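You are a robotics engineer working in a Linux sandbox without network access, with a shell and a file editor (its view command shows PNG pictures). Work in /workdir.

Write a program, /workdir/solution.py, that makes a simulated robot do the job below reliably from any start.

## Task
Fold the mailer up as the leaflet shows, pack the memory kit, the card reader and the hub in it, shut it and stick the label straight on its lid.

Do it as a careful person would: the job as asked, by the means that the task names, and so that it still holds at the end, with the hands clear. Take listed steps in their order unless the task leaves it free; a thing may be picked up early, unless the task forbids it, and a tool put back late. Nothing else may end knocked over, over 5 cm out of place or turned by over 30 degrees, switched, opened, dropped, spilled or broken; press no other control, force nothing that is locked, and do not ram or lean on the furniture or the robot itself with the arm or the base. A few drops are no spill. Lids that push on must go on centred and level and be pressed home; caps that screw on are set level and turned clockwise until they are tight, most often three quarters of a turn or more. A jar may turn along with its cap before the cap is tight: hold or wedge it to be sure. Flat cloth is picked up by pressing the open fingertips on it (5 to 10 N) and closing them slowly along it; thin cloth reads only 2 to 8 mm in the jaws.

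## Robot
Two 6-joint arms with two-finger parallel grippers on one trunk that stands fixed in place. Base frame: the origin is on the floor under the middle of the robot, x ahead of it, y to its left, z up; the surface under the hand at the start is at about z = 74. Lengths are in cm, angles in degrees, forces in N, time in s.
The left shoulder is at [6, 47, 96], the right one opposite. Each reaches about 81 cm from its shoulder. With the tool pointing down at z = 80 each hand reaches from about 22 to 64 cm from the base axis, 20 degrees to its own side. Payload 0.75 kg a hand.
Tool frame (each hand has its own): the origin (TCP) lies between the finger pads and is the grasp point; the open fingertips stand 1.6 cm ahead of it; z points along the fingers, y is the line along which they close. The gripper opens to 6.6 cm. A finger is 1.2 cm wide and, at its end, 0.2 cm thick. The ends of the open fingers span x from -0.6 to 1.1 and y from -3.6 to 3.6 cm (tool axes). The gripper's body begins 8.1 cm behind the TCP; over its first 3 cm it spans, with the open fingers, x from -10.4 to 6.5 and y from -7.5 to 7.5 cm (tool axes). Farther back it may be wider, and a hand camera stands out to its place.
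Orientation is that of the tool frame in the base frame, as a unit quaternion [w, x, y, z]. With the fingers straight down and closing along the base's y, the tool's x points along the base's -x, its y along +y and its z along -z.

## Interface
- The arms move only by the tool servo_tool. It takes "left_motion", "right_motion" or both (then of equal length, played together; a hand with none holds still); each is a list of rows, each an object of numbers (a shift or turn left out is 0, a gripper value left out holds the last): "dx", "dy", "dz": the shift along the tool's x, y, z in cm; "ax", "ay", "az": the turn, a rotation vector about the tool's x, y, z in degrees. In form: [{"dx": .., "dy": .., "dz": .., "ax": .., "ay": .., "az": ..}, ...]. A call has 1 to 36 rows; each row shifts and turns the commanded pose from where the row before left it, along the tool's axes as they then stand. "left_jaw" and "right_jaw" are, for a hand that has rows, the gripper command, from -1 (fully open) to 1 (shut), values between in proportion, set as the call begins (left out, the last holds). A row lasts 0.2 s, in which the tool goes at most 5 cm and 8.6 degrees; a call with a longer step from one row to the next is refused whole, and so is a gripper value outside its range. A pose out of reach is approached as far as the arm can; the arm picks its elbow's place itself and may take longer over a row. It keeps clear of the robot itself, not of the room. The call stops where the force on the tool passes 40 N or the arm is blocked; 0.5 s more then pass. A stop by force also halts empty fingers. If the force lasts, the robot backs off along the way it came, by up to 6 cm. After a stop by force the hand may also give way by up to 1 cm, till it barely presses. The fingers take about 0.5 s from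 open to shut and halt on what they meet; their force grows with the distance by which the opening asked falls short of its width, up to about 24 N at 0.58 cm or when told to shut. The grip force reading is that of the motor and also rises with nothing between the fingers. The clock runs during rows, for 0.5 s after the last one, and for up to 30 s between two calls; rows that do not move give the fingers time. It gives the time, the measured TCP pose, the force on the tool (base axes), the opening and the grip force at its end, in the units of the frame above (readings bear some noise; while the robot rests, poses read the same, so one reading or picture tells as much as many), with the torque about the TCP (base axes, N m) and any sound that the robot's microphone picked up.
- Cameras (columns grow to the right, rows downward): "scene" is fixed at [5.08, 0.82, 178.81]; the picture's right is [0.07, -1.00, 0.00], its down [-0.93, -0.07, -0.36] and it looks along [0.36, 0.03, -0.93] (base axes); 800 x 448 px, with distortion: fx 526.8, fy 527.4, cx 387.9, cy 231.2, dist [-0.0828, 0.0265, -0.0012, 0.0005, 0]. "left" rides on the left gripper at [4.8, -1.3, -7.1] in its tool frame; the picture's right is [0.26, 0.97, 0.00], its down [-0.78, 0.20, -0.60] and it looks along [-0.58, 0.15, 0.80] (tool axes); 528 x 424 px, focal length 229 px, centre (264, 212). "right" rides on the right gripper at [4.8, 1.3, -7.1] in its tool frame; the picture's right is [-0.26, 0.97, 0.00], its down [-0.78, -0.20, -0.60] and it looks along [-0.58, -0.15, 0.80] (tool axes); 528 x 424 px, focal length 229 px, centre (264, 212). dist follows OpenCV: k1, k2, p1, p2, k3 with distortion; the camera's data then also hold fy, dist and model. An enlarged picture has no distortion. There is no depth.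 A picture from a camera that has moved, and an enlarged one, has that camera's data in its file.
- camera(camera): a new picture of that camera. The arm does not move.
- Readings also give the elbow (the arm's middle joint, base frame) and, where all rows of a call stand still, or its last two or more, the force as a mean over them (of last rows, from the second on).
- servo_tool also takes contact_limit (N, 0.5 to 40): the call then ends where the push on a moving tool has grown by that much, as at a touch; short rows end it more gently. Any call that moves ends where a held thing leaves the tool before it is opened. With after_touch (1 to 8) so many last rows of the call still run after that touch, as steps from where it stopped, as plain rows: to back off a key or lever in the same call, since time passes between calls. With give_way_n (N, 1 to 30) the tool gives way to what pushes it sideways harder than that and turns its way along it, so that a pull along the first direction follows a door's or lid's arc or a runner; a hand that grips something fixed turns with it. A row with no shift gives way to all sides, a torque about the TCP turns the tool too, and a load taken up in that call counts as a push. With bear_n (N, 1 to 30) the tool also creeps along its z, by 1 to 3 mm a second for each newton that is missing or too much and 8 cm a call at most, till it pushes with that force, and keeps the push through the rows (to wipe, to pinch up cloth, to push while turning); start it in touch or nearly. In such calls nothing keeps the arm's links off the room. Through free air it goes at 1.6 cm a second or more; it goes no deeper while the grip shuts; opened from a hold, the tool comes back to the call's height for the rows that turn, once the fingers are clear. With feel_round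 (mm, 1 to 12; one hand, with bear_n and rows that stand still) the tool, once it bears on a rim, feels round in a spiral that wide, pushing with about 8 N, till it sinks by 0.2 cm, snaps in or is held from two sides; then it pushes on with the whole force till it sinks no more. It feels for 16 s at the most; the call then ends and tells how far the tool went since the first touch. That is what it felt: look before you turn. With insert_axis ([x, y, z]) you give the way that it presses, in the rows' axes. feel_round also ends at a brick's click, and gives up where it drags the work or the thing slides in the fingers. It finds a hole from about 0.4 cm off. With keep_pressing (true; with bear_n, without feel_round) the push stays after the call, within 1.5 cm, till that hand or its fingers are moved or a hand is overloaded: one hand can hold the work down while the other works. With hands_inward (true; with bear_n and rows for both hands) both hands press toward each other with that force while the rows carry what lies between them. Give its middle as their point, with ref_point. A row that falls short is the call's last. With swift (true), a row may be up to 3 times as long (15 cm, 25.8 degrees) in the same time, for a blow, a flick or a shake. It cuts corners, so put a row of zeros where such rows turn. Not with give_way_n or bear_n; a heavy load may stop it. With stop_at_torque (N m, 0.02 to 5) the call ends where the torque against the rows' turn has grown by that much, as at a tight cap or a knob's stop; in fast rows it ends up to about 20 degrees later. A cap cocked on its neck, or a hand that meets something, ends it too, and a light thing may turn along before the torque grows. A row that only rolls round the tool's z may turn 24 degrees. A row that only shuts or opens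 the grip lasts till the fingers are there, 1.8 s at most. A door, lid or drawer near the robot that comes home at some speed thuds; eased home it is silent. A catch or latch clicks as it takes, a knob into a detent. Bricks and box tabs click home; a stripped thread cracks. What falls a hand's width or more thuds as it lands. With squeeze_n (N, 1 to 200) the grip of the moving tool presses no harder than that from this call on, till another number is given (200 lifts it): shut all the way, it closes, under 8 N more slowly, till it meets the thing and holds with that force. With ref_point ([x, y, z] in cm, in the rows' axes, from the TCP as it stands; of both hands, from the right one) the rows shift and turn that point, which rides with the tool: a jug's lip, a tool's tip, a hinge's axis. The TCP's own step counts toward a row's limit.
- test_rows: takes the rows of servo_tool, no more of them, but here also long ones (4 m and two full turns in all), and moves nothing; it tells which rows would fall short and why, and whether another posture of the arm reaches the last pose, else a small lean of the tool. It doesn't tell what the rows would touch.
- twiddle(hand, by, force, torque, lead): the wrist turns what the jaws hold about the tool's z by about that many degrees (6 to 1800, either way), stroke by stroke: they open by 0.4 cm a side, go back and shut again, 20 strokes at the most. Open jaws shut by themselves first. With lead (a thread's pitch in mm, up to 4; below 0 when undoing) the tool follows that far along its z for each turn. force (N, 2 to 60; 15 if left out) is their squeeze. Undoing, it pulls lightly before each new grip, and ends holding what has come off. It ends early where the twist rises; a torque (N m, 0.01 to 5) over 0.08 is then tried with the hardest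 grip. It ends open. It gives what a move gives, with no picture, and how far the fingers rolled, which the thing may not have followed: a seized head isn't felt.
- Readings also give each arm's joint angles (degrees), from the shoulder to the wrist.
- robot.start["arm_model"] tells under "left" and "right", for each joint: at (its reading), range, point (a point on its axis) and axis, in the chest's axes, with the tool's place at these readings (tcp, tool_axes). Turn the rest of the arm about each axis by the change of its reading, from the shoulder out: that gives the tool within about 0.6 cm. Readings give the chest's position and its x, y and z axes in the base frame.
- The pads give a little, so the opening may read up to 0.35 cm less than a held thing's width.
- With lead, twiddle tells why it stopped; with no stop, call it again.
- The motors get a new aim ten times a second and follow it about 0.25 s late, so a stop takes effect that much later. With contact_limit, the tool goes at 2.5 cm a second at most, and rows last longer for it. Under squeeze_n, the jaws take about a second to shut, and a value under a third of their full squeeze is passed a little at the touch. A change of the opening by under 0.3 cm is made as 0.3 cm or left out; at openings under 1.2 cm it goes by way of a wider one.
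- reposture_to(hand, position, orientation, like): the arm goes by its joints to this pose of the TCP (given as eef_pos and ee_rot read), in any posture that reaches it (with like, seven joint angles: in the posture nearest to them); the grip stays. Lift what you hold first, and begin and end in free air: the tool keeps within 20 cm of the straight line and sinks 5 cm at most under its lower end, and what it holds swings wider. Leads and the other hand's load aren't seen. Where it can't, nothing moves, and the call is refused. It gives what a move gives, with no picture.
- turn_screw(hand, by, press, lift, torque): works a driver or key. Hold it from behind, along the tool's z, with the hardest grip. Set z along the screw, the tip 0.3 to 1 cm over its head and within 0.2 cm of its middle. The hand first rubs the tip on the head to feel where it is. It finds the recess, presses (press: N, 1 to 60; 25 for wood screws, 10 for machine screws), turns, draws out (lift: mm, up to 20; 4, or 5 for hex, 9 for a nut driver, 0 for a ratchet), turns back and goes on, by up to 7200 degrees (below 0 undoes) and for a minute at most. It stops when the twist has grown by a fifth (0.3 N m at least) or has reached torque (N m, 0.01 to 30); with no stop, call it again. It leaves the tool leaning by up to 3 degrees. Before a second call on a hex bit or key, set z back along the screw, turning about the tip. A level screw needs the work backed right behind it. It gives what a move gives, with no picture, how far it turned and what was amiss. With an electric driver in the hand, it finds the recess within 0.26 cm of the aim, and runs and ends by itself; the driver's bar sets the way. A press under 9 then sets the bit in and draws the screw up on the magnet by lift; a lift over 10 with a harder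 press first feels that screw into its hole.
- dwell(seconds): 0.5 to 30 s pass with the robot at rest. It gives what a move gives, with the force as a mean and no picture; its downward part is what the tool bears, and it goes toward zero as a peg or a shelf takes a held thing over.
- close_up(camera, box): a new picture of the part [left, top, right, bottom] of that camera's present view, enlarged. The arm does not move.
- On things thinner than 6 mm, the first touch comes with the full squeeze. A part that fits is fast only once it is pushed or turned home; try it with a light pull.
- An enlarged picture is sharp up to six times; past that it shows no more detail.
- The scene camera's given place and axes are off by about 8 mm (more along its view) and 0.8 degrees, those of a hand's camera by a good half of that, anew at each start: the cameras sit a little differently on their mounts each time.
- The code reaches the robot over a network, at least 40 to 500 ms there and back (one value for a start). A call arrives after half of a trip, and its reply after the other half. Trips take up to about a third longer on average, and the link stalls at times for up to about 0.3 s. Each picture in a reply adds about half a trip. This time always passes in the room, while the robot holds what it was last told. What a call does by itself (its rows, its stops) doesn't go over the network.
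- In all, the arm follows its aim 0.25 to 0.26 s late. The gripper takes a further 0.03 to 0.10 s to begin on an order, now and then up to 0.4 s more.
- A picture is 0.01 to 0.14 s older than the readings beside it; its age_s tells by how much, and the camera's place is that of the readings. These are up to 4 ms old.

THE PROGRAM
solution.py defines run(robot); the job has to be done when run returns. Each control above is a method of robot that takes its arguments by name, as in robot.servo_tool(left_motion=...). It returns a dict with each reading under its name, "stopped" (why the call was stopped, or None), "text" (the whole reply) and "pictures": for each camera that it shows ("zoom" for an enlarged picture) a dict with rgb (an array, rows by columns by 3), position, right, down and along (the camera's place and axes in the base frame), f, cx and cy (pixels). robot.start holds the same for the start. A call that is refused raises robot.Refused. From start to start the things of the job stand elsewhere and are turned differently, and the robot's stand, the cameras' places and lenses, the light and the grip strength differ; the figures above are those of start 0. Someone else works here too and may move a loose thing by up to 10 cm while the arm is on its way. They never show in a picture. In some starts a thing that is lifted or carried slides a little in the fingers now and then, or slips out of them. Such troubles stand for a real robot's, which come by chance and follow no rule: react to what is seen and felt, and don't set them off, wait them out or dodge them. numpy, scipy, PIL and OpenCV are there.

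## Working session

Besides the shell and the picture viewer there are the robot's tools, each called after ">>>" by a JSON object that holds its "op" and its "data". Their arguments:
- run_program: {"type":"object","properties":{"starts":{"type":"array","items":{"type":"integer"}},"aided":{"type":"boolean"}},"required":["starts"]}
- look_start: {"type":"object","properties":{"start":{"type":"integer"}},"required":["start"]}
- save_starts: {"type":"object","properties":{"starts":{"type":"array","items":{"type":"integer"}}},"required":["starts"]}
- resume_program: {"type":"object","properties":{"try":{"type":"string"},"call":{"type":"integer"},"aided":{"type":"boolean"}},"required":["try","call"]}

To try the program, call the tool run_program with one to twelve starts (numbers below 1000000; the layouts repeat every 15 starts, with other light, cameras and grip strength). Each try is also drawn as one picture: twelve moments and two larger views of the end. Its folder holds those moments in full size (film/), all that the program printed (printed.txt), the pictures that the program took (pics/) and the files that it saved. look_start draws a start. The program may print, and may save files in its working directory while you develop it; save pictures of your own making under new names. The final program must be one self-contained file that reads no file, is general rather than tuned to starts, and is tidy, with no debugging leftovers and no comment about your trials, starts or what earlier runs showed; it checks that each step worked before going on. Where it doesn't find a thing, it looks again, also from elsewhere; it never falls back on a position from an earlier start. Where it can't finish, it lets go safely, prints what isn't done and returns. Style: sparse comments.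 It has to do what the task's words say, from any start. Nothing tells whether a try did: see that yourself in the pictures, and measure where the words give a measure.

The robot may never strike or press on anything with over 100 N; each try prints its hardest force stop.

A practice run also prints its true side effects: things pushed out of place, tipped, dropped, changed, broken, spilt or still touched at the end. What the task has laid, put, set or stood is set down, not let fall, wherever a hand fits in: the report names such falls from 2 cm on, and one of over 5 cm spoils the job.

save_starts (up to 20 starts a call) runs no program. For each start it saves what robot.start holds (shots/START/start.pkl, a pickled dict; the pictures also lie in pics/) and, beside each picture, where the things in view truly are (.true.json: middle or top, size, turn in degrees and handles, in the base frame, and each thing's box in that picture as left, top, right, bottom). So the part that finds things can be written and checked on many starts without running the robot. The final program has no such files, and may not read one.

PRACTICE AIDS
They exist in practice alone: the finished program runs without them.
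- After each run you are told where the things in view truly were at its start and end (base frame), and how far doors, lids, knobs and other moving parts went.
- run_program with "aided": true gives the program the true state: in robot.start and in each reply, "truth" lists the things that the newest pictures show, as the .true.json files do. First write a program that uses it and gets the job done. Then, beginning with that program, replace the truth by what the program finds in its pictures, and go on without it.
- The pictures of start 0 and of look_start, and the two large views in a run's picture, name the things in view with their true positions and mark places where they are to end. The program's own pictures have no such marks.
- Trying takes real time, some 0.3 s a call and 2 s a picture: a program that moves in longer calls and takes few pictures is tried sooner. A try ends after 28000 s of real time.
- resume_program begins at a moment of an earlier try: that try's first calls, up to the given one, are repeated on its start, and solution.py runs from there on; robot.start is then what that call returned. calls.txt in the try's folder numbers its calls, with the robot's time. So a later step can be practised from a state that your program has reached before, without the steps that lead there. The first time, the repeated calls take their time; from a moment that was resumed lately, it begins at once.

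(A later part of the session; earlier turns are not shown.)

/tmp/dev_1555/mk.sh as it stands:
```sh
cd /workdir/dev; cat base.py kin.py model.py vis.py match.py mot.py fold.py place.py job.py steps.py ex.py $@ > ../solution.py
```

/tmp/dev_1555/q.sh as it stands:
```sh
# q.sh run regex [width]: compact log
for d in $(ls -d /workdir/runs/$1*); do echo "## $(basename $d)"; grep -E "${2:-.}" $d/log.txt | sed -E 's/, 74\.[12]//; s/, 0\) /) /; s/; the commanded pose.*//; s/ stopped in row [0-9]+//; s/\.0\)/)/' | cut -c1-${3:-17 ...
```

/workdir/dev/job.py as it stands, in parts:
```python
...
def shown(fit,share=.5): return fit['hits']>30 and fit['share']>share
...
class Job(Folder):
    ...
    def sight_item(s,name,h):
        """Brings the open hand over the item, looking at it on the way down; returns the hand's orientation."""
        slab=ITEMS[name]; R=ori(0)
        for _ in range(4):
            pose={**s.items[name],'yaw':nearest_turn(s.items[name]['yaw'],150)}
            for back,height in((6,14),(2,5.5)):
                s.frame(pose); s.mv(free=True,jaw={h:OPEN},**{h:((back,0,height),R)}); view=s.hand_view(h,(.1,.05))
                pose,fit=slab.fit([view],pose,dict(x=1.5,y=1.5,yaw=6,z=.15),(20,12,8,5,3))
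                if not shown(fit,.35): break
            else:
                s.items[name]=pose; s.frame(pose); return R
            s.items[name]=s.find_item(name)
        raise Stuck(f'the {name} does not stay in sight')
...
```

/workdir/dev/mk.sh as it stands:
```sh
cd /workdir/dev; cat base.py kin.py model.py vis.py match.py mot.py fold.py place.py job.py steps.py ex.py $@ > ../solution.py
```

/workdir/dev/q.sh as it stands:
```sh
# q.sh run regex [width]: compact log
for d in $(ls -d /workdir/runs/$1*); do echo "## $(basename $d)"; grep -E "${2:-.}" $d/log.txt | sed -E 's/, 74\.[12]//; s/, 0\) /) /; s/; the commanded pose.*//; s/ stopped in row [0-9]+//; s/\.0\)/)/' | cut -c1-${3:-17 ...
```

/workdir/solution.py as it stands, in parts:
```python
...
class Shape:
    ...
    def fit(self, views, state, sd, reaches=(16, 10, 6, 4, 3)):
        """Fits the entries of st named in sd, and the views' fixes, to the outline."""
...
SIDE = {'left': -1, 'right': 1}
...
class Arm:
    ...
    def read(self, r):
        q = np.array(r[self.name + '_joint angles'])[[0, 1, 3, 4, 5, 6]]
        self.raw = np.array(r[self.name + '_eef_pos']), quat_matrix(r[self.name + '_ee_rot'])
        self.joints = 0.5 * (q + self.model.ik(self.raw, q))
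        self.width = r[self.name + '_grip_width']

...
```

```bash
cd /workdir/dev; sh q.sh 106_start153 . 200 | sed -n '/\[2\]/,$p' | head -50
```

```text
== 5 [2] folding the left front ear in call 182 t322
   move x=35.0 y=5.9 yaw=-91.6 > x=37.0 y=2.0 yaw=-90.0
   grip carry 0.24 [-0.2  0.1 -0.1]
  position t354 (36.6, 1.9, -90) d(0.2 0.0 0.2) front=(84)
  fold_ear t397 (36.6, 1.9, -90) d(0.2 -0.0 0.1) front=69 back=87 lid=-36 earBR=-42 earFL=94(89)
== 6 [3] folding the left back ear in call 215 t397
  fold_ear t433 (36.6, 1.8, -90) d(0.2 0.1 0.2) back=81 earBL=89(78)
== 7 [4] folding the right front ear in call 228 t433
  fold_ear t480 (36.7, 2.0, -91) d(0.1 -0.1 0.7) front=68 earFR=96(88) earBL=89(78)
== 8 [5] folding the right back ear in call 247 t480
  fold_ear t517 (36.7, 1.9, -91) d(0.1 0.1 0.7) back=70 earBR=89 earBL=89(78)
== 9 [6] squaring the walls call 260 t517
   grip square_walls 0.41 [-0.2 -0.   0.1]
   grip square_walls 0.48 [-0.1 -0.2 -0.2]
  square_walls t580 (36.7, 1.9, -91) d(0.2 0.0 0.3) front=85 back=92 earFR=93(89) earBL=89(79)
== 10 [7] locking the left side wall call 291 t580
   move x=32.0 y=10.0 yaw=-90.3 > x=32.0 y=10.0 yaw=-90.0
   grip carry 0.24 [-0.1  0.1 -0. ]
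  position t612 (31.6, 10.0, -90) d(0.2 0.0 -0.3) front=(85) earBL=89(79)
   feel left -0.16
  side_wall t657 (31.6, 10.0, -91) d(0.1 0.0 0.8) innerL=21 earBL=89(79)
== 11 [6] squaring the walls call 332 t657
   grip square_walls 0.41 [-0.2 -0.1  0. ]
   grip square_walls 0.44 [-0.3 -0.1 -0. ]
  square_walls t717 (31.5, 9.9, -90) d(0.2 0.1 -0.2) front=85 back=92 earBL=89(79)
== 12 [7] locking the left side wall call 363 t717
  side_wall t762 (31.5, 10.0, -90) d(0.1 -0.0 -0.2) outerL=(33) topL=1(-3) innerL=22(25) earBL=89(79)
== 13 [7] locking the left side wall call 384 t762
   grip roll_side 1.73 [0.6 0.1 0.9]
  !! 406 roll_side heard: click, click
  roll_side t844 (31.4, 9.7, -90) d(0.1 0.0 0.5) front=(88) back=(92) earFR=82(89) outerL=90 topL=82(85) innerL=98(92) earFL=90 earBL=90
== 14 [8] locking the right side wall call 426 t844
   feel right -0.04
  side_wall t902 (31.4, 9.7, -90) d(0.3 0.1 0.6) front=88 innerR=(19) earFR=96(89) innerL=98(82)
== 15 [8] locking the right side wall call 453 t902
  side_wall t929 (31.4, 9.7, -90) d(0.3 0.1 0.5) outerR=(34) topR=1(-3) innerR=20(25) innerL=98(80)
== 16 [8] locking the right side wall call 467 t929
   seat left other width 6.56 lag [ 0.04 -0.14  0.13]
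  !! 485 roll_side (right hand): the held thing left the tool
   grip roll_side 0.88 [-0.4 -0.1  0.5]
   seat right other width 4.96 lag [ 0.49 -0.47 -0.39]
  !! 500 seat (right hand): the force on the tool passed its limit at 40 N 
  roll_side t1036 (35.5, 0.3, -87) d(0.2 -0.0 0.1) front=91 back=90 lid=-33 outerR=45 topR=41(59) innerR=68(50) earFR=90 earBR=89 topL=94(83) innerL=86(95)
== 17 [8] locking the right side wall call 517 t1036
   move x=36.0 y=10.0 yaw=-88.5 > x=36.0 y=10.0 yaw=-90.0
   grip carry 0.24 [-0.1  0.  -0.2]
  position t1062 (35.4, 10.1, -90) d(0.1 0.0 0.8) topR=41(60) innerR=68(51) topL=94(83) innerL=86(95)
   seat left other width 6.60 lag [ 0.07  0.02 -0.14]
   grip roll_side 0.88 [-0.8 -0.7 -0. ]
  !! 560 roll_side (right hand): the force on the tool passed its limit at 40 N 
```

```bash
cd /workdir/dev; python - <<'E'
s=open('job.py').read()
s=s.replace("""        for _ in range(4):
            pose={**s.items[name],'yaw':nearest_turn""","""        for shift,share in((0,.42),(0,.42),(4,.3),(-2,.3),(4,.2)):
            pose={**s.items[name],'yaw':nearest_turn""")
s=s.replace("**{h:((back,0,height),R)}); view","**{h:((back+shift,0,height),R)}); view")
s=s.replace("                if not shown(fit,.35): break\n            else:\n                s.items[name]=pose","                if fit['share']<share: break\n            else:\n                s.items[name]=pose")
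open('job.py','w').write(s)
E
grep -n "def sight_item" -A14 job.py; cat > cfg.py <<'E'
ORACLE=False
WATCH=('roll_side','mv:lock_tabs'); EVERY=99
def ZOOM(s,tag): return [SIDE['left' if s.tabs['left']<2 else 'right']*8.5,0,5],9
E
sh mk.sh cfg.py; python -c "import ast;ast.parse(open('/workdir/solution.py').read())"
```

```text
135:    def sight_item(s,name,h):
136-        """Brings the open hand over the item, looking at it on the way down; returns the hand's orientation."""
137-        slab=ITEMS[name]; R=ori(0)
138-        for shift,share in((0,.42),(0,.42),(4,.3),(-2,.3),(4,.2)):
139-            pose={**s.items[name],'yaw':nearest_turn(s.items[name]['yaw'],150)}
140-            for back,height in((6,14),(2,5.5)):
141-                s.frame(pose); s.mv(free=True,jaw={h:OPEN},**{h:((back+shift,0,height),R)}); view=s.hand_view(h,(.1,.05))
142-                pose,fit=slab.fit([view],pose,dict(x=1.5,y=1.5,yaw=6,z=.15),(20,12,8,5,3))
143-                if fit['share']<share: break
144-            else:
145-                s.items[name]=pose; s.frame(pose); return R
146-            s.items[name]=s.find_item(name)
147-        raise Stuck(f'the {name} does not stay in sight')
148-    def pick(s,name,h):
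149-        s.tip(**{h:0}); R=s.sight_item(name,h); p=np.array([0,0,s.items[name]['z']-TABLE+.4]); width=2*ITEMS[name].half[1]
```

>>> {"op": "run_program", "data": {"starts": [180,153,300,301,302,303,304,305,307,309,312,313], "aided": true}}

```text
start 180: the program ran to its end; ended at 1245 s after 804 calls; force stops 1, the hardest at 40 N; side effects: none; picture: runs/126_start180/film.png
truly, at the start (base frame, cm): mailer middle [33.1, 8.8, 74.1], turned -71.0 degrees; memory kit middle [41.6, 40.1, 75.2], turned 67.0 degrees; mailer inside top [33.4, 8.9, 74.3], turned -71.0 degrees; card reader middle [48.6, 37.1, 75.2], turned 67.0 degrees; hub middle [55.6, 34.1, 75.2], turned 67.0 degrees; label middle [46.4, -39.5, 81.5], turned -59.0 degrees; order tray middle [48.6, 37.1, 74.4], turned 67.0 degrees; mailer right outer wall middle [37.1, -3.1, 74.1], turned to -0.0 degrees (shut 90.0, open 0.0); mailer right wall top middle [38.2, -6.5, 74.1], turned to 0.0 degrees (shut 90.0, open 0.0); mailer left lid wing middle [45.9, 24.3, 74.1], turned to 0.0 degrees (shut 90.0, open 0.0); mailer right front ear middle [28.6, -4.7, 74.1], turned to -0.0 degrees (shut 90.0, open 0.0); mailer right inner wall middle [39.4, -9.9, 74.1], turned to 0.0 degrees (shut 90.0, open 0.0); mailer left back ear middle [37.5, 22.3, 74.1], turned to 0.0 degrees (shut 90.0, open 0.0); mailer right back ear middle [44.8, 0.8, 74.1], turned to 0.0 degrees (shut 90.0, open 0.0); mailer left inner wall middle [26.8, 27.5, 74.1], turned to 0.0 degrees (shut 90.0, open 0.0); mailer front wall middle [24.9, 6.1, 74.1], turned to 0.0 degrees (shut 90.0, open 0.0)
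truly, at the end (base frame, cm): mailer middle [37.9, 3.4, 74.1], turned -93.0 degrees; memory kit middle [41.6, 40.1, 75.2], turned 67.0 degrees; mailer inside top [38.3, 3.4, 74.3], turned -93.0 degrees; card reader middle [48.6, 37.1, 75.2], turned 67.0 degrees; label middle [46.4, -39.5, 81.5], turned -59.0 degrees; mailer left wall top middle [38.4, 12.4, 80.6], turned to 92.7 degrees (shut 90.0, open 0.0); mailer right lid wing middle [46.0, -7.7, 84.9], turned to -1.1 degrees (shut 90.0, open 0.0); mailer left lid wing middle [47.2, 13.5, 84.9], turned to 0.0 degrees (shut 90.0, open 0.0); mailer right front ear middle [34.1, -6.0, 77.3], turned to 73.7 degrees (shut 90.0, open 0.0); mailer left outer wall middle [38.5, 12.8, 77.4], turned to 89.6 degrees (shut 90.0, open 0.0); mailer left front ear middle [35.3, 12.6, 77.3], turned to 89.5 degrees (shut 90.0, open 0.0); mailer left inner wall middle [38.4, 12.0, 77.4], turned to 86.7 degrees (shut 90.0, open 0.0); mailer right back ear middle [40.5, -5.8, 77.3], turned to 88.0 degrees (shut 90.0, open 0.0); mailer right wall top middle [37.0, -12.7, 74.2], turned to 0.0 degrees (shut 90.0, open 0.0); mailer right inner wall middle [36.8, -16.3, 74.2], turned to -0.0 degrees (shut 90.0, open 0.0); mailer left back ear middle [41.5, 12.2, 77.3], turned to 89.5 degrees (shut 90.0, open 0.0)
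truly, parts that move: mailer right outer wall turns from 90 (shut) to 0 (open) degrees: -0 at the start, -0 to 1.2 on the way, 0.2 at the end; mailer right wall top turns from 90 (shut) to 0 (open) degrees: 0 at the start, 0 to 0.1 on the way, 0 at the end; mailer left lid wing turns from 90 (shut) to 0 (open) degrees: 0 at the start, 0 to 0 on the way, 0 at the end; mailer right front ear turns from 90 (shut) to 0 (open) degrees: -0 at the start, -18.5 to 166.8 on the way, 73.7 at the end; mailer right inner wall turns from 90 (shut) to 0 (open) degrees: 0 at the start, 0 to 0 on the way, -0 at the end; mailer left back ear turns from 90 (shut) to 0 (open) degrees: 0 at the start, -42.8 to 166.2 on the way, 89.5 at the end; mailer right back ear turns from 90 (shut) to 0 (open) degrees: 0 at the start, -78.2 to 163.5 on the way, 88 at the end; mailer left inner wall turns from 90 (shut) to 0 (open) degrees: 0 at the start, 0 to 109.7 on the way, 86.7 at the end

start 153: the program ran to its end; ended at 1668 s after 869 calls; force stops 1, the hardest at 40 N; side effects: none; picture: runs/126_start153/film.png
truly, at the start (base frame, cm): mailer middle [35.4, 11.3, 74.1], turned -87.0 degrees; memory kit middle [45.4, 42.0, 75.2], turned 82.0 degrees; mailer inside top [35.8, 11.3, 74.3], turned -87.0 degrees; card reader middle [52.9, 40.9, 75.2], turned 82.0 degrees; hub middle [60.5, 39.9, 75.2], turned 82.0 degrees; label middle [32.9, -32.3, 81.5], turned -95.0 degrees; mailer left inner wall middle [34.5, 31.0, 74.1], turned to 0.0 degrees (shut 90.0, open 0.0); mailer left wall top middle [34.6, 27.5, 74.1], turned to 0.0 degrees (shut 90.0, open 0.0); mailer right front ear middle [27.4, -0.4, 74.1], turned to -0.0 degrees (shut 90.0, open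 0.0); mailer left outer wall middle [34.8, 23.9, 74.1], turned to -0.0 degrees (shut 90.0, open 0.0); mailer left front ear middle [26.3, 22.3, 74.1], turned to -0.0 degrees (shut 90.0, open 0.0); mailer right outer wall middle [35.9, -1.3, 74.1], turned to -0.0 degrees (shut 90.0, open 0.0); mailer right wall top middle [36.1, -4.8, 74.1], turned to 0.0 degrees (shut 90.0, open 0.0); mailer right inner wall middle [36.2, -8.4, 74.1], turned to 0.0 degrees (shut 90.0, open 0.0); mailer front wall middle [26.7, 10.9, 74.1], turned to 0.0 degrees (shut 90.0, open 0.0); mailer left back ear middle [43.3, 23.1, 74.1], turned to 0.0 degrees (shut 90.0, open 0.0)
truly, at the end (base frame, cm): mailer middle [35.1, 8.6, 74.1], turned -87.0 degrees; label middle [35.2, 7.7, 80.6], turned -87.0 degrees; mailer right wall top middle [35.6, -0.4, 80.7], turned to 89.7 degrees (shut 90.0, open 0.0); mailer left wall top middle [34.6, 17.6, 80.6], turned to 93.8 degrees (shut 90.0, open 0.0); mailer right outer wall middle [35.7, -0.8, 77.4], turned to 89.6 degrees (shut 90.0, open 0.0); mailer left outer wall middle [34.6, 17.9, 77.4], turned to 89.6 degrees (shut 90.0, open 0.0); mailer right lid wing middle [35.7, 0.5, 78.0], turned to 91.9 degrees (shut 90.0, open 0.0); mailer left lid wing middle [34.8, 16.7, 78.0], turned to 92.6 degrees (shut 90.0, open 0.0); mailer right inner wall middle [35.6, 0.0, 77.5], turned to 89.7 degrees (shut 90.0, open 0.0); mailer left inner wall middle [34.6, 17.2, 77.4], turned to 85.5 degrees (shut 90.0, open 0.0); mailer lid middle [35.2, 8.6, 80.4], turned to 91.5 degrees (shut 90.0, open 0.0); mailer front wall middle [29.7, 8.3, 77.4], turned to 89.4 degrees (shut 90.0, open 0.0); mailer back wall middle [40.5, 8.9, 77.4], turned to 91.0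 degrees (shut 90.0, open 0.0); label feeder middle [37.1, -32.7, 77.7], turned -95.0 degrees; order tray middle [52.9, 40.9, 74.4], turned 82.0 degrees
truly, parts that move: mailer left inner wall turns from 90 (shut) to 0 (open) degrees: 0 at the start, 0 to 100 on the way, 85.5 at the end; mailer left wall top turns from 90 (shut) to 0 (open) degrees: 0 at the start, 0 to 98.7 on the way, 93.8 at the end; mailer right front ear turns from 90 (shut) to 0 (open) degrees: -0 at the start, -16.2 to 172 on the way, 89.5 at the end; mailer left outer wall turns from 90 (shut) to 0 (open) degrees: -0 at the start, -0 to 90.5 on the way, 89.6 at the end; mailer left front ear turns from 90 (shut) to 0 (open) degrees: -0 at the start, -16.2 to 166.5 on the way, 89.5 at the end; mailer right outer wall turns from 90 (shut) to 0 (open) degrees: -0 at the start, -0.5 to 90.5 on the way, 89.6 at the end; mailer right wall top turns from 90 (shut) to 0 (open) degrees: 0 at the start, -0.3 to 98.4 on the way, 89.7 at the end; mailer right inner wall turns from 90 (shut) to 0 (open) degrees: 0 at the start, 0 to 104.7 on the way, 89.7 at the end

start 300: the program ran to its end; ended at 1512 s after 911 calls; force stops 1, the hardest at 42 N; side effects: none; picture: runs/126_start300/film.png
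truly, at the start (base frame, cm): mailer middle [33.1, 8.8, 74.1], turned -71.0 degrees; memory kit middle [41.6, 40.1, 75.2], turned 67.0 degrees; mailer inside top [33.4, 8.9, 74.3], turned -71.0 degrees; card reader middle [48.6, 37.1, 75.2], turned 67.0 degrees; hub middle [55.6, 34.1, 75.2], turned 67.0 degrees; label middle [46.4, -39.5, 81.5], turned -59.0 degrees; mailer right front ear middle [28.6, -4.7, 74.1], turned to -0.0 degrees (shut 90.0, open 0.0); mailer front wall middle [24.9, 6.1, 74.1], turned to 0.0 degrees (shut 90.0, open 0.0); mailer right outer wall middle [37.1, -3.1, 74.1], turned to -0.0 degrees (shut 90.0, open 0.0); mailer right wall top middle [38.2, -6.5, 74.1], turned to 0.0 degrees (shut 90.0, open 0.0); mailer right inner wall middle [39.4, -9.9, 74.1], turned to 0.0 degrees (shut 90.0, open 0.0); mailer right back ear middle [44.8, 0.8, 74.1], turned to 0.0 degrees (shut 90.0, open 0.0); mailer back wall middle [41.3, 11.6, 74.1], turned to -0.0 degrees (shut 90.0, open 0.0); mailer left back ear middle [37.5, 22.3, 74.1], turned to 0.0 degrees (shut 90.0, open 0.0); mailer left wall top middle [27.9, 24.2, 74.1], turned to 0.0 degrees (shut 90.0, open 0.0); mailer left outer wall middle [29.0, 20.8, 74.1], turned to -0.0 degrees (shut 90.0, open 0.0)
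truly, at the end (base frame, cm): mailer middle [33.9, 9.9, 74.1], turned -87.0 degrees; label middle [33.8, 9.0, 80.6], turned -86.0 degrees; mailer right wall top middle [34.4, 0.9, 80.6], turned to 93.8 degrees (shut 90.0, open 0.0); mailer left wall top middle [33.4, 18.9, 80.6], turned to 93.9 degrees (shut 90.0, open 0.0); mailer right outer wall middle [34.4, 0.6, 77.4], turned to 89.6 degrees (shut 90.0, open 0.0); mailer right lid wing middle [34.5, 1.7, 78.0], turned to 90.8 degrees (shut 90.0, open 0.0); mailer left outer wall middle [33.4, 19.2, 77.4], turned to 89.6 degrees (shut 90.0, open 0.0); mailer right inner wall middle [34.4, 1.3, 77.4], turned to 85.6 degrees (shut 90.0, open 0.0); mailer left lid wing middle [33.6, 18.0, 78.0], turned to 91.9 degrees (shut 90.0, open 0.0); mailer left inner wall middle [33.4, 18.5, 77.4], turned to 85.4 degrees (shut 90.0, open 0.0); mailer lid middle [33.9, 9.9, 80.4], turned to 91.5 degrees (shut 90.0, open 0.0); mailer front wall middle [28.5, 9.6, 77.4], turned to 89.4 degrees (shut 90.0, open 0.0); mailer tuck flap middle [28.8, 9.6, 77.3], turned to 88.1 degrees (shut 90.0, open 0.0); mailer back wall middle [39.2, 10.2, 77.4], turned to 91.0 degrees (shut 90.0, open 0.0); order tray middle [48.6, 37.1, 74.4], turned 67.0 degrees; label feeder middle [50.1, -37.3, 77.7], turned -59.0 degrees
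truly, parts that move: mailer right front ear turns from 90 (shut) to 0 (open) degrees: -0 at the start, -19.6 to 172 on the way, 89.5 at the end; mailer front wall turns from 90 (shut) to 0 (open) degrees: 0 at the start, 0 to 143.6 on the way, 89.4 at the end; mailer right outer wall turns from 90 (shut) to 0 (open) degrees: -0 at the start, -0 to 90.5 on the way, 89.6 at the end; mailer right wall top turns from 90 (shut) to 0 (open) degrees: 0 at the start, -0.4 to 99.5 on the way, 93.8 at the end; mailer right inner wall turns from 90 (shut) to 0 (open) degrees: 0 at the start, 0 to 117 on the way, 85.6 at the end; mailer right back ear turns from 90 (shut) to 0 (open) degrees: 0 at the start, -78.3 to 162.9 on the way, 89.5 at the end; mailer back wall turns from 90 (shut) to 0 (open) degrees: -0 at the start, -0 to 116.7 on the way, 91 at the end; mailer left back ear turns from 90 (shut) to 0 (open) degrees: 0 at the start, -44.2 to 163.4 on the way, 89.5 at the end

start 301: the program ran to its end; ended at 1335 s after 817 calls; force stops 0; side effects: none; picture: runs/126_start301/film.png
truly, at the start (base frame, cm): mailer middle [36.8, 7.6, 74.1], turned -113.0 degrees; memory kit middle [42.0, 39.2, 75.2], turned 92.0 degrees; mailer inside top [37.2, 7.4, 74.3], turned -113.0 degrees; card reader middle [49.6, 39.4, 75.2], turned 92.0 degrees; hub middle [57.2, 39.7, 75.2], turned 92.0 degrees; label middle [43.1, -29.7, 81.5], turned -119.0 degrees; mailer right front ear middle [24.5, 0.4, 74.1], turned to -0.0 degrees (shut 90.0, open 0.0); mailer right outer wall middle [31.9, -4.0, 74.1], turned to -0.0 degrees (shut 90.0, open 0.0); mailer right wall top middle [30.5, -7.3, 74.1], turned to 0.0 degrees (shut 90.0, open 0.0);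 mailer right inner wall middle [29.1, -10.6, 74.1], turned to 0.0 degrees (shut 90.0, open 0.0); mailer front wall middle [28.8, 10.9, 74.1], turned to 0.0 degrees (shut 90.0, open 0.0); mailer right back ear middle [40.2, -6.2, 74.1], turned to 0.0 degrees (shut 90.0, open 0.0); mailer back wall middle [44.8, 4.2, 74.1], turned to -0.0 degrees (shut 90.0, open 0.0); mailer left front ear middle [33.4, 21.4, 74.1], turned to -0.0 degrees (shut 90.0, open 0.0); mailer left inner wall middle [44.4, 25.8, 74.1], turned to 0.0 degrees (shut 90.0, open 0.0); mailer left wall top middle [43.1, 22.5, 74.1], turned to 0.0 degrees (shut 90.0, open 0.0)
truly, at the end (base frame, cm): mailer middle [33.7, 9.5, 74.1], turned -89.0 degrees; label middle [34.1, 8.5, 80.6], turned -90.0 degrees; mailer right wall top middle [33.8, 0.5, 80.6], turned to 91.0 degrees (shut 90.0, open 0.0); mailer left wall top middle [33.6, 18.5, 80.6], turned to 94.4 degrees (shut 90.0, open 0.0); mailer right outer wall middle [33.8, 0.1, 77.4], turned to 89.6 degrees (shut 90.0, open 0.0); mailer right lid wing middle [34.0, 1.3, 78.0], turned to 91.3 degrees (shut 90.0, open 0.0); mailer left outer wall middle [33.6, 18.8, 77.4], turned to 89.6 degrees (shut 90.0, open 0.0); mailer right inner wall middle [33.8, 0.8, 77.4], turned to 88.4 degrees (shut 90.0, open 0.0); mailer left lid wing middle [33.8, 17.6, 78.0], turned to 92.2 degrees (shut 90.0, open 0.0); mailer left inner wall middle [33.6, 18.1, 77.4], turned to 85.0 degrees (shut 90.0, open 0.0); mailer lid middle [33.8, 9.5, 80.4], turned to 91.5 degrees (shut 90.0, open 0.0); mailer front wall middle [28.3, 9.4, 77.4], turned to 89.4 degrees (shut 90.0, open 0.0); mailer back wall middle [39.1, 9.6, 77.4], turned to 91.0 degrees (shut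 90.0, open 0.0); order tray middle [49.6, 39.4, 74.4], turned 92.0 degrees; label feeder middle [46.9, -31.8, 77.7], turned -119.0 degrees
truly, parts that move: mailer right front ear turns from 90 (shut) to 0 (open) degrees: -0 at the start, -37.5 to 172 on the way, 89.5 at the end; mailer right outer wall turns from 90 (shut) to 0 (open) degrees: -0 at the start, -0 to 90.5 on the way, 89.6 at the end; mailer right wall top turns from 90 (shut) to 0 (open) degrees: 0 at the start, 0 to 99.3 on the way, 91 at the end; mailer right inner wall turns from 90 (shut) to 0 (open) degrees: 0 at the start, 0 to 110 on the way, 88.4 at the end; mailer front wall turns from 90 (shut) to 0 (open) degrees: 0 at the start, 0 to 150 on the way, 89.4 at the end; mailer right back ear turns from 90 (shut) to 0 (open) degrees: 0 at the start, -78.6 to 161.3 on the way, 89.5 at the end; mailer back wall turns from 90 (shut) to 0 (open) degrees: -0 at the start, -0 to 113.9 on the way, 91 at the end; mailer left front ear turns from 90 (shut) to 0 (open) degrees: -0 at the start, -37.5 to 172 on the way, 89.5 at the end

start 302: the program ran to its end; ended at 1243 s after 836 calls; force stops 0; side effects: none; picture: runs/126_start302/film.png
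truly, at the start (base frame, cm): mailer middle [32.4, 0.1, 74.1], turned -95.0 degrees; memory kit middle [29.2, 39.7, 75.2], turned 102.0 degrees; mailer inside top [32.8, 0.1, 74.3], turned -95.0 degrees; card reader middle [36.6, 41.2, 75.2], turned 102.0 degrees; hub middle [44.1, 42.7, 75.2], turned 102.0 degrees; label middle [35.8, -39.3, 81.5], turned -52.0 degrees; mailer front wall middle [23.8, 0.8, 74.1], turned to 0.0 degrees (shut 90.0, open 0.0); mailer right front ear middle [23.0, -10.5, 74.1], turned to -0.0 degrees (shut 90.0, open 0.0); order tray middle [36.6, 41.2, 74.4], turned 102.0 degrees; mailer right outer wall middle [31.4, -12.4, 74.1], turned to -0.0 degrees (shut 90.0, open 0.0); mailer back wall middle [41.1, -0.6, 74.1], turned to -0.0 degrees (shut 90.0, open 0.0); mailer left inner wall middle [34.0, 19.8, 74.1], turned to 0.0 degrees (shut 90.0, open 0.0); mailer left front ear middle [24.8, 12.1, 74.1], turned to -0.0 degrees (shut 90.0, open 0.0); mailer right wall top middle [31.1, -16.0, 74.1], turned to 0.0 degrees (shut 90.0, open 0.0); mailer left outer wall middle [33.4, 12.7, 74.1], turned to -0.0 degrees (shut 90.0, open 0.0); mailer right back ear middle [40.0, -11.9, 74.1], turned to 0.0 degrees (shut 90.0, open 0.0)
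truly, at the end (base frame, cm): mailer middle [34.3, 9.1, 74.1], turned -89.0 degrees; label middle [34.2, 8.5, 80.6], turned -88.0 degrees; mailer right wall top middle [34.5, 0.1, 80.6], turned to 94.3 degrees (shut 90.0, open 0.0); mailer left wall top middle [34.1, 18.1, 80.6], turned to 93.5 degrees (shut 90.0, open 0.0); mailer right outer wall middle [34.5, -0.3, 77.4], turned to 89.6 degrees (shut 90.0, open 0.0); mailer left outer wall middle [34.1, 18.4, 77.4], turned to 89.6 degrees (shut 90.0, open 0.0); mailer right lid wing middle [34.6, 0.9, 78.0], turned to 90.2 degrees (shut 90.0, open 0.0); mailer left lid wing middle [34.3, 17.2, 78.0], turned to 91.7 degrees (shut 90.0, open 0.0); mailer right inner wall middle [34.5, 0.4, 77.4], turned to 85.0 degrees (shut 90.0, open 0.0); mailer left inner wall middle [34.1, 17.7, 77.4], turned to 85.8 degrees (shut 90.0, open 0.0); mailer lid middle [34.4, 9.1, 80.4], turned to 91.5 degrees (shut 90.0, open 0.0); mailer front wall middle [28.9, 9.0, 77.4], turned to 89.4 degrees (shut 90.0, open 0.0); order tray middle [36.6, 41.2, 74.4], turned 102.0 degrees; mailer back wall middle [39.7, 9.2, 77.4], turned to 91.0 degrees (shut 90.0, open 0.0); label feeder middle [39.1, -36.6, 77.7], turned -52.0 degrees
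truly, parts that move: mailer front wall turns from 90 (shut) to 0 (open) degrees: 0 at the start, 0 to 142.8 on the way, 89.4 at the end; mailer right front ear turns from 90 (shut) to 0 (open) degrees: -0 at the start, -17.7 to 172 on the way, 89.5 at the end; mailer right outer wall turns from 90 (shut) to 0 (open) degrees: -0 at the start, -0.3 to 90.4 on the way, 89.6 at the end; mailer back wall turns from 90 (shut) to 0 (open) degrees: -0 at the start, -0 to 114.7 on the way, 91 at the end; mailer left inner wall turns from 90 (shut) to 0 (open) degrees: 0 at the start, 0 to 107 on the way, 85.8 at the end; mailer left front ear turns from 90 (shut) to 0 (open) degrees: -0 at the start, -17.7 to 168.3 on the way, 89.5 at the end; mailer right wall top turns from 90 (shut) to 0 (open) degrees: 0 at the start, 0 to 98.8 on the way, 94.3 at the end; mailer left outer wall turns from 90 (shut) to 0 (open) degrees: -0 at the start, -0 to 90.4 on the way, 89.6 at the end

start 303: the program ran to its end; ended at 1375 s after 831 calls; force stops 0; side effects: none; picture: runs/126_start303/film.png
truly, at the start (base frame, cm): mailer middle [35.4, 11.3, 74.1], turned -87.0 degrees; memory kit middle [45.4, 42.0, 75.2], turned 82.0 degrees; mailer inside top [35.8, 11.3, 74.3], turned -87.0 degrees; card reader middle [52.9, 40.9, 75.2], turned 82.0 degrees; hub middle [60.5, 39.9, 75.2], turned 82.0 degrees; label middle [32.9, -32.3, 81.5], turned -95.0 degrees; mailer right front ear middle [27.4, -0.4, 74.1], turned to -0.0 degrees (shut 90.0, open 0.0); mailer right outer wall middle [35.9, -1.3, 74.1], turned to -0.0 degrees (shut 90.0, open 0.0); mailer front wall middle [26.7, 10.9, 74.1], turned to 0.0 degrees (shut 90.0, open 0.0); mailer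 right wall top middle [36.1, -4.8, 74.1], turned to 0.0 degrees (shut 90.0, open 0.0); mailer right inner wall middle [36.2, -8.4, 74.1], turned to 0.0 degrees (shut 90.0, open 0.0); mailer right back ear middle [44.4, 0.3, 74.1], turned to 0.0 degrees (shut 90.0, open 0.0); mailer back wall middle [44.0, 11.7, 74.1], turned to -0.0 degrees (shut 90.0, open 0.0); mailer left front ear middle [26.3, 22.3, 74.1], turned to -0.0 degrees (shut 90.0, open 0.0); mailer left outer wall middle [34.8, 23.9, 74.1], turned to -0.0 degrees (shut 90.0, open 0.0); mailer right lid wing middle [53.0, 1.5, 74.1], turned to 0.0 degrees (shut 90.0, open 0.0)
truly, at the end (base frame, cm): mailer middle [31.5, 7.5, 74.1], turned -83.0 degrees; label middle [31.5, 6.8, 80.6], turned -84.0 degrees; mailer right wall top middle [32.6, -1.5, 80.6], turned to 93.9 degrees (shut 90.0, open 0.0); mailer left wall top middle [30.5, 16.4, 80.6], turned to 94.7 degrees (shut 90.0, open 0.0); mailer right outer wall middle [32.6, -1.8, 77.4], turned to 89.6 degrees (shut 90.0, open 0.0); mailer left outer wall middle [30.5, 16.8, 77.4], turned to 89.6 degrees (shut 90.0, open 0.0); mailer right lid wing middle [32.6, -0.6, 78.0], turned to 90.2 degrees (shut 90.0, open 0.0); mailer left lid wing middle [30.8, 15.6, 78.0], turned to 91.9 degrees (shut 90.0, open 0.0); mailer right inner wall middle [32.5, -1.1, 77.4], turned to 85.5 degrees (shut 90.0, open 0.0); mailer left inner wall middle [30.5, 16.1, 77.4], turned to 84.7 degrees (shut 90.0, open 0.0); mailer lid middle [31.6, 7.5, 80.4], turned to 91.5 degrees (shut 90.0, open 0.0); mailer front wall middle [26.1, 6.9, 77.4], turned to 89.4 degrees (shut 90.0, open 0.0); mailer back wall middle [36.8, 8.1, 77.4], turned to 91.0 degrees (shut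 90.0, open 0.0); label feeder middle [37.2, -32.7, 77.7], turned -95.0 degrees; order tray middle [52.9, 40.9, 74.4], turned 82.0 degrees
truly, parts that move: mailer right front ear turns from 90 (shut) to 0 (open) degrees: -0 at the start, -18.1 to 172 on the way, 89.5 at the end; mailer right outer wall turns from 90 (shut) to 0 (open) degrees: -0 at the start, -1 to 90.4 on the way, 89.6 at the end; mailer front wall turns from 90 (shut) to 0 (open) degrees: 0 at the start, 0 to 143 on the way, 89.4 at the end; mailer right wall top turns from 90 (shut) to 0 (open) degrees: 0 at the start, 0 to 98.5 on the way, 93.9 at the end; mailer right inner wall turns from 90 (shut) to 0 (open) degrees: 0 at the start, 0 to 105.4 on the way, 85.5 at the end; mailer right back ear turns from 90 (shut) to 0 (open) degrees: 0 at the start, -48.4 to 162.7 on the way, 89.5 at the end; mailer back wall turns from 90 (shut) to 0 (open) degrees: -0 at the start, -0 to 111.6 on the way, 91 at the end; mailer left front ear turns from 90 (shut) to 0 (open) degrees: -0 at the start, -18.1 to 168.7 on the way, 89.5 at the end

start 304: the program ran to its end; ended at 1573 s after 918 calls; force stops 1, the hardest at 40 N; side effects: none; picture: runs/126_start304/film.png
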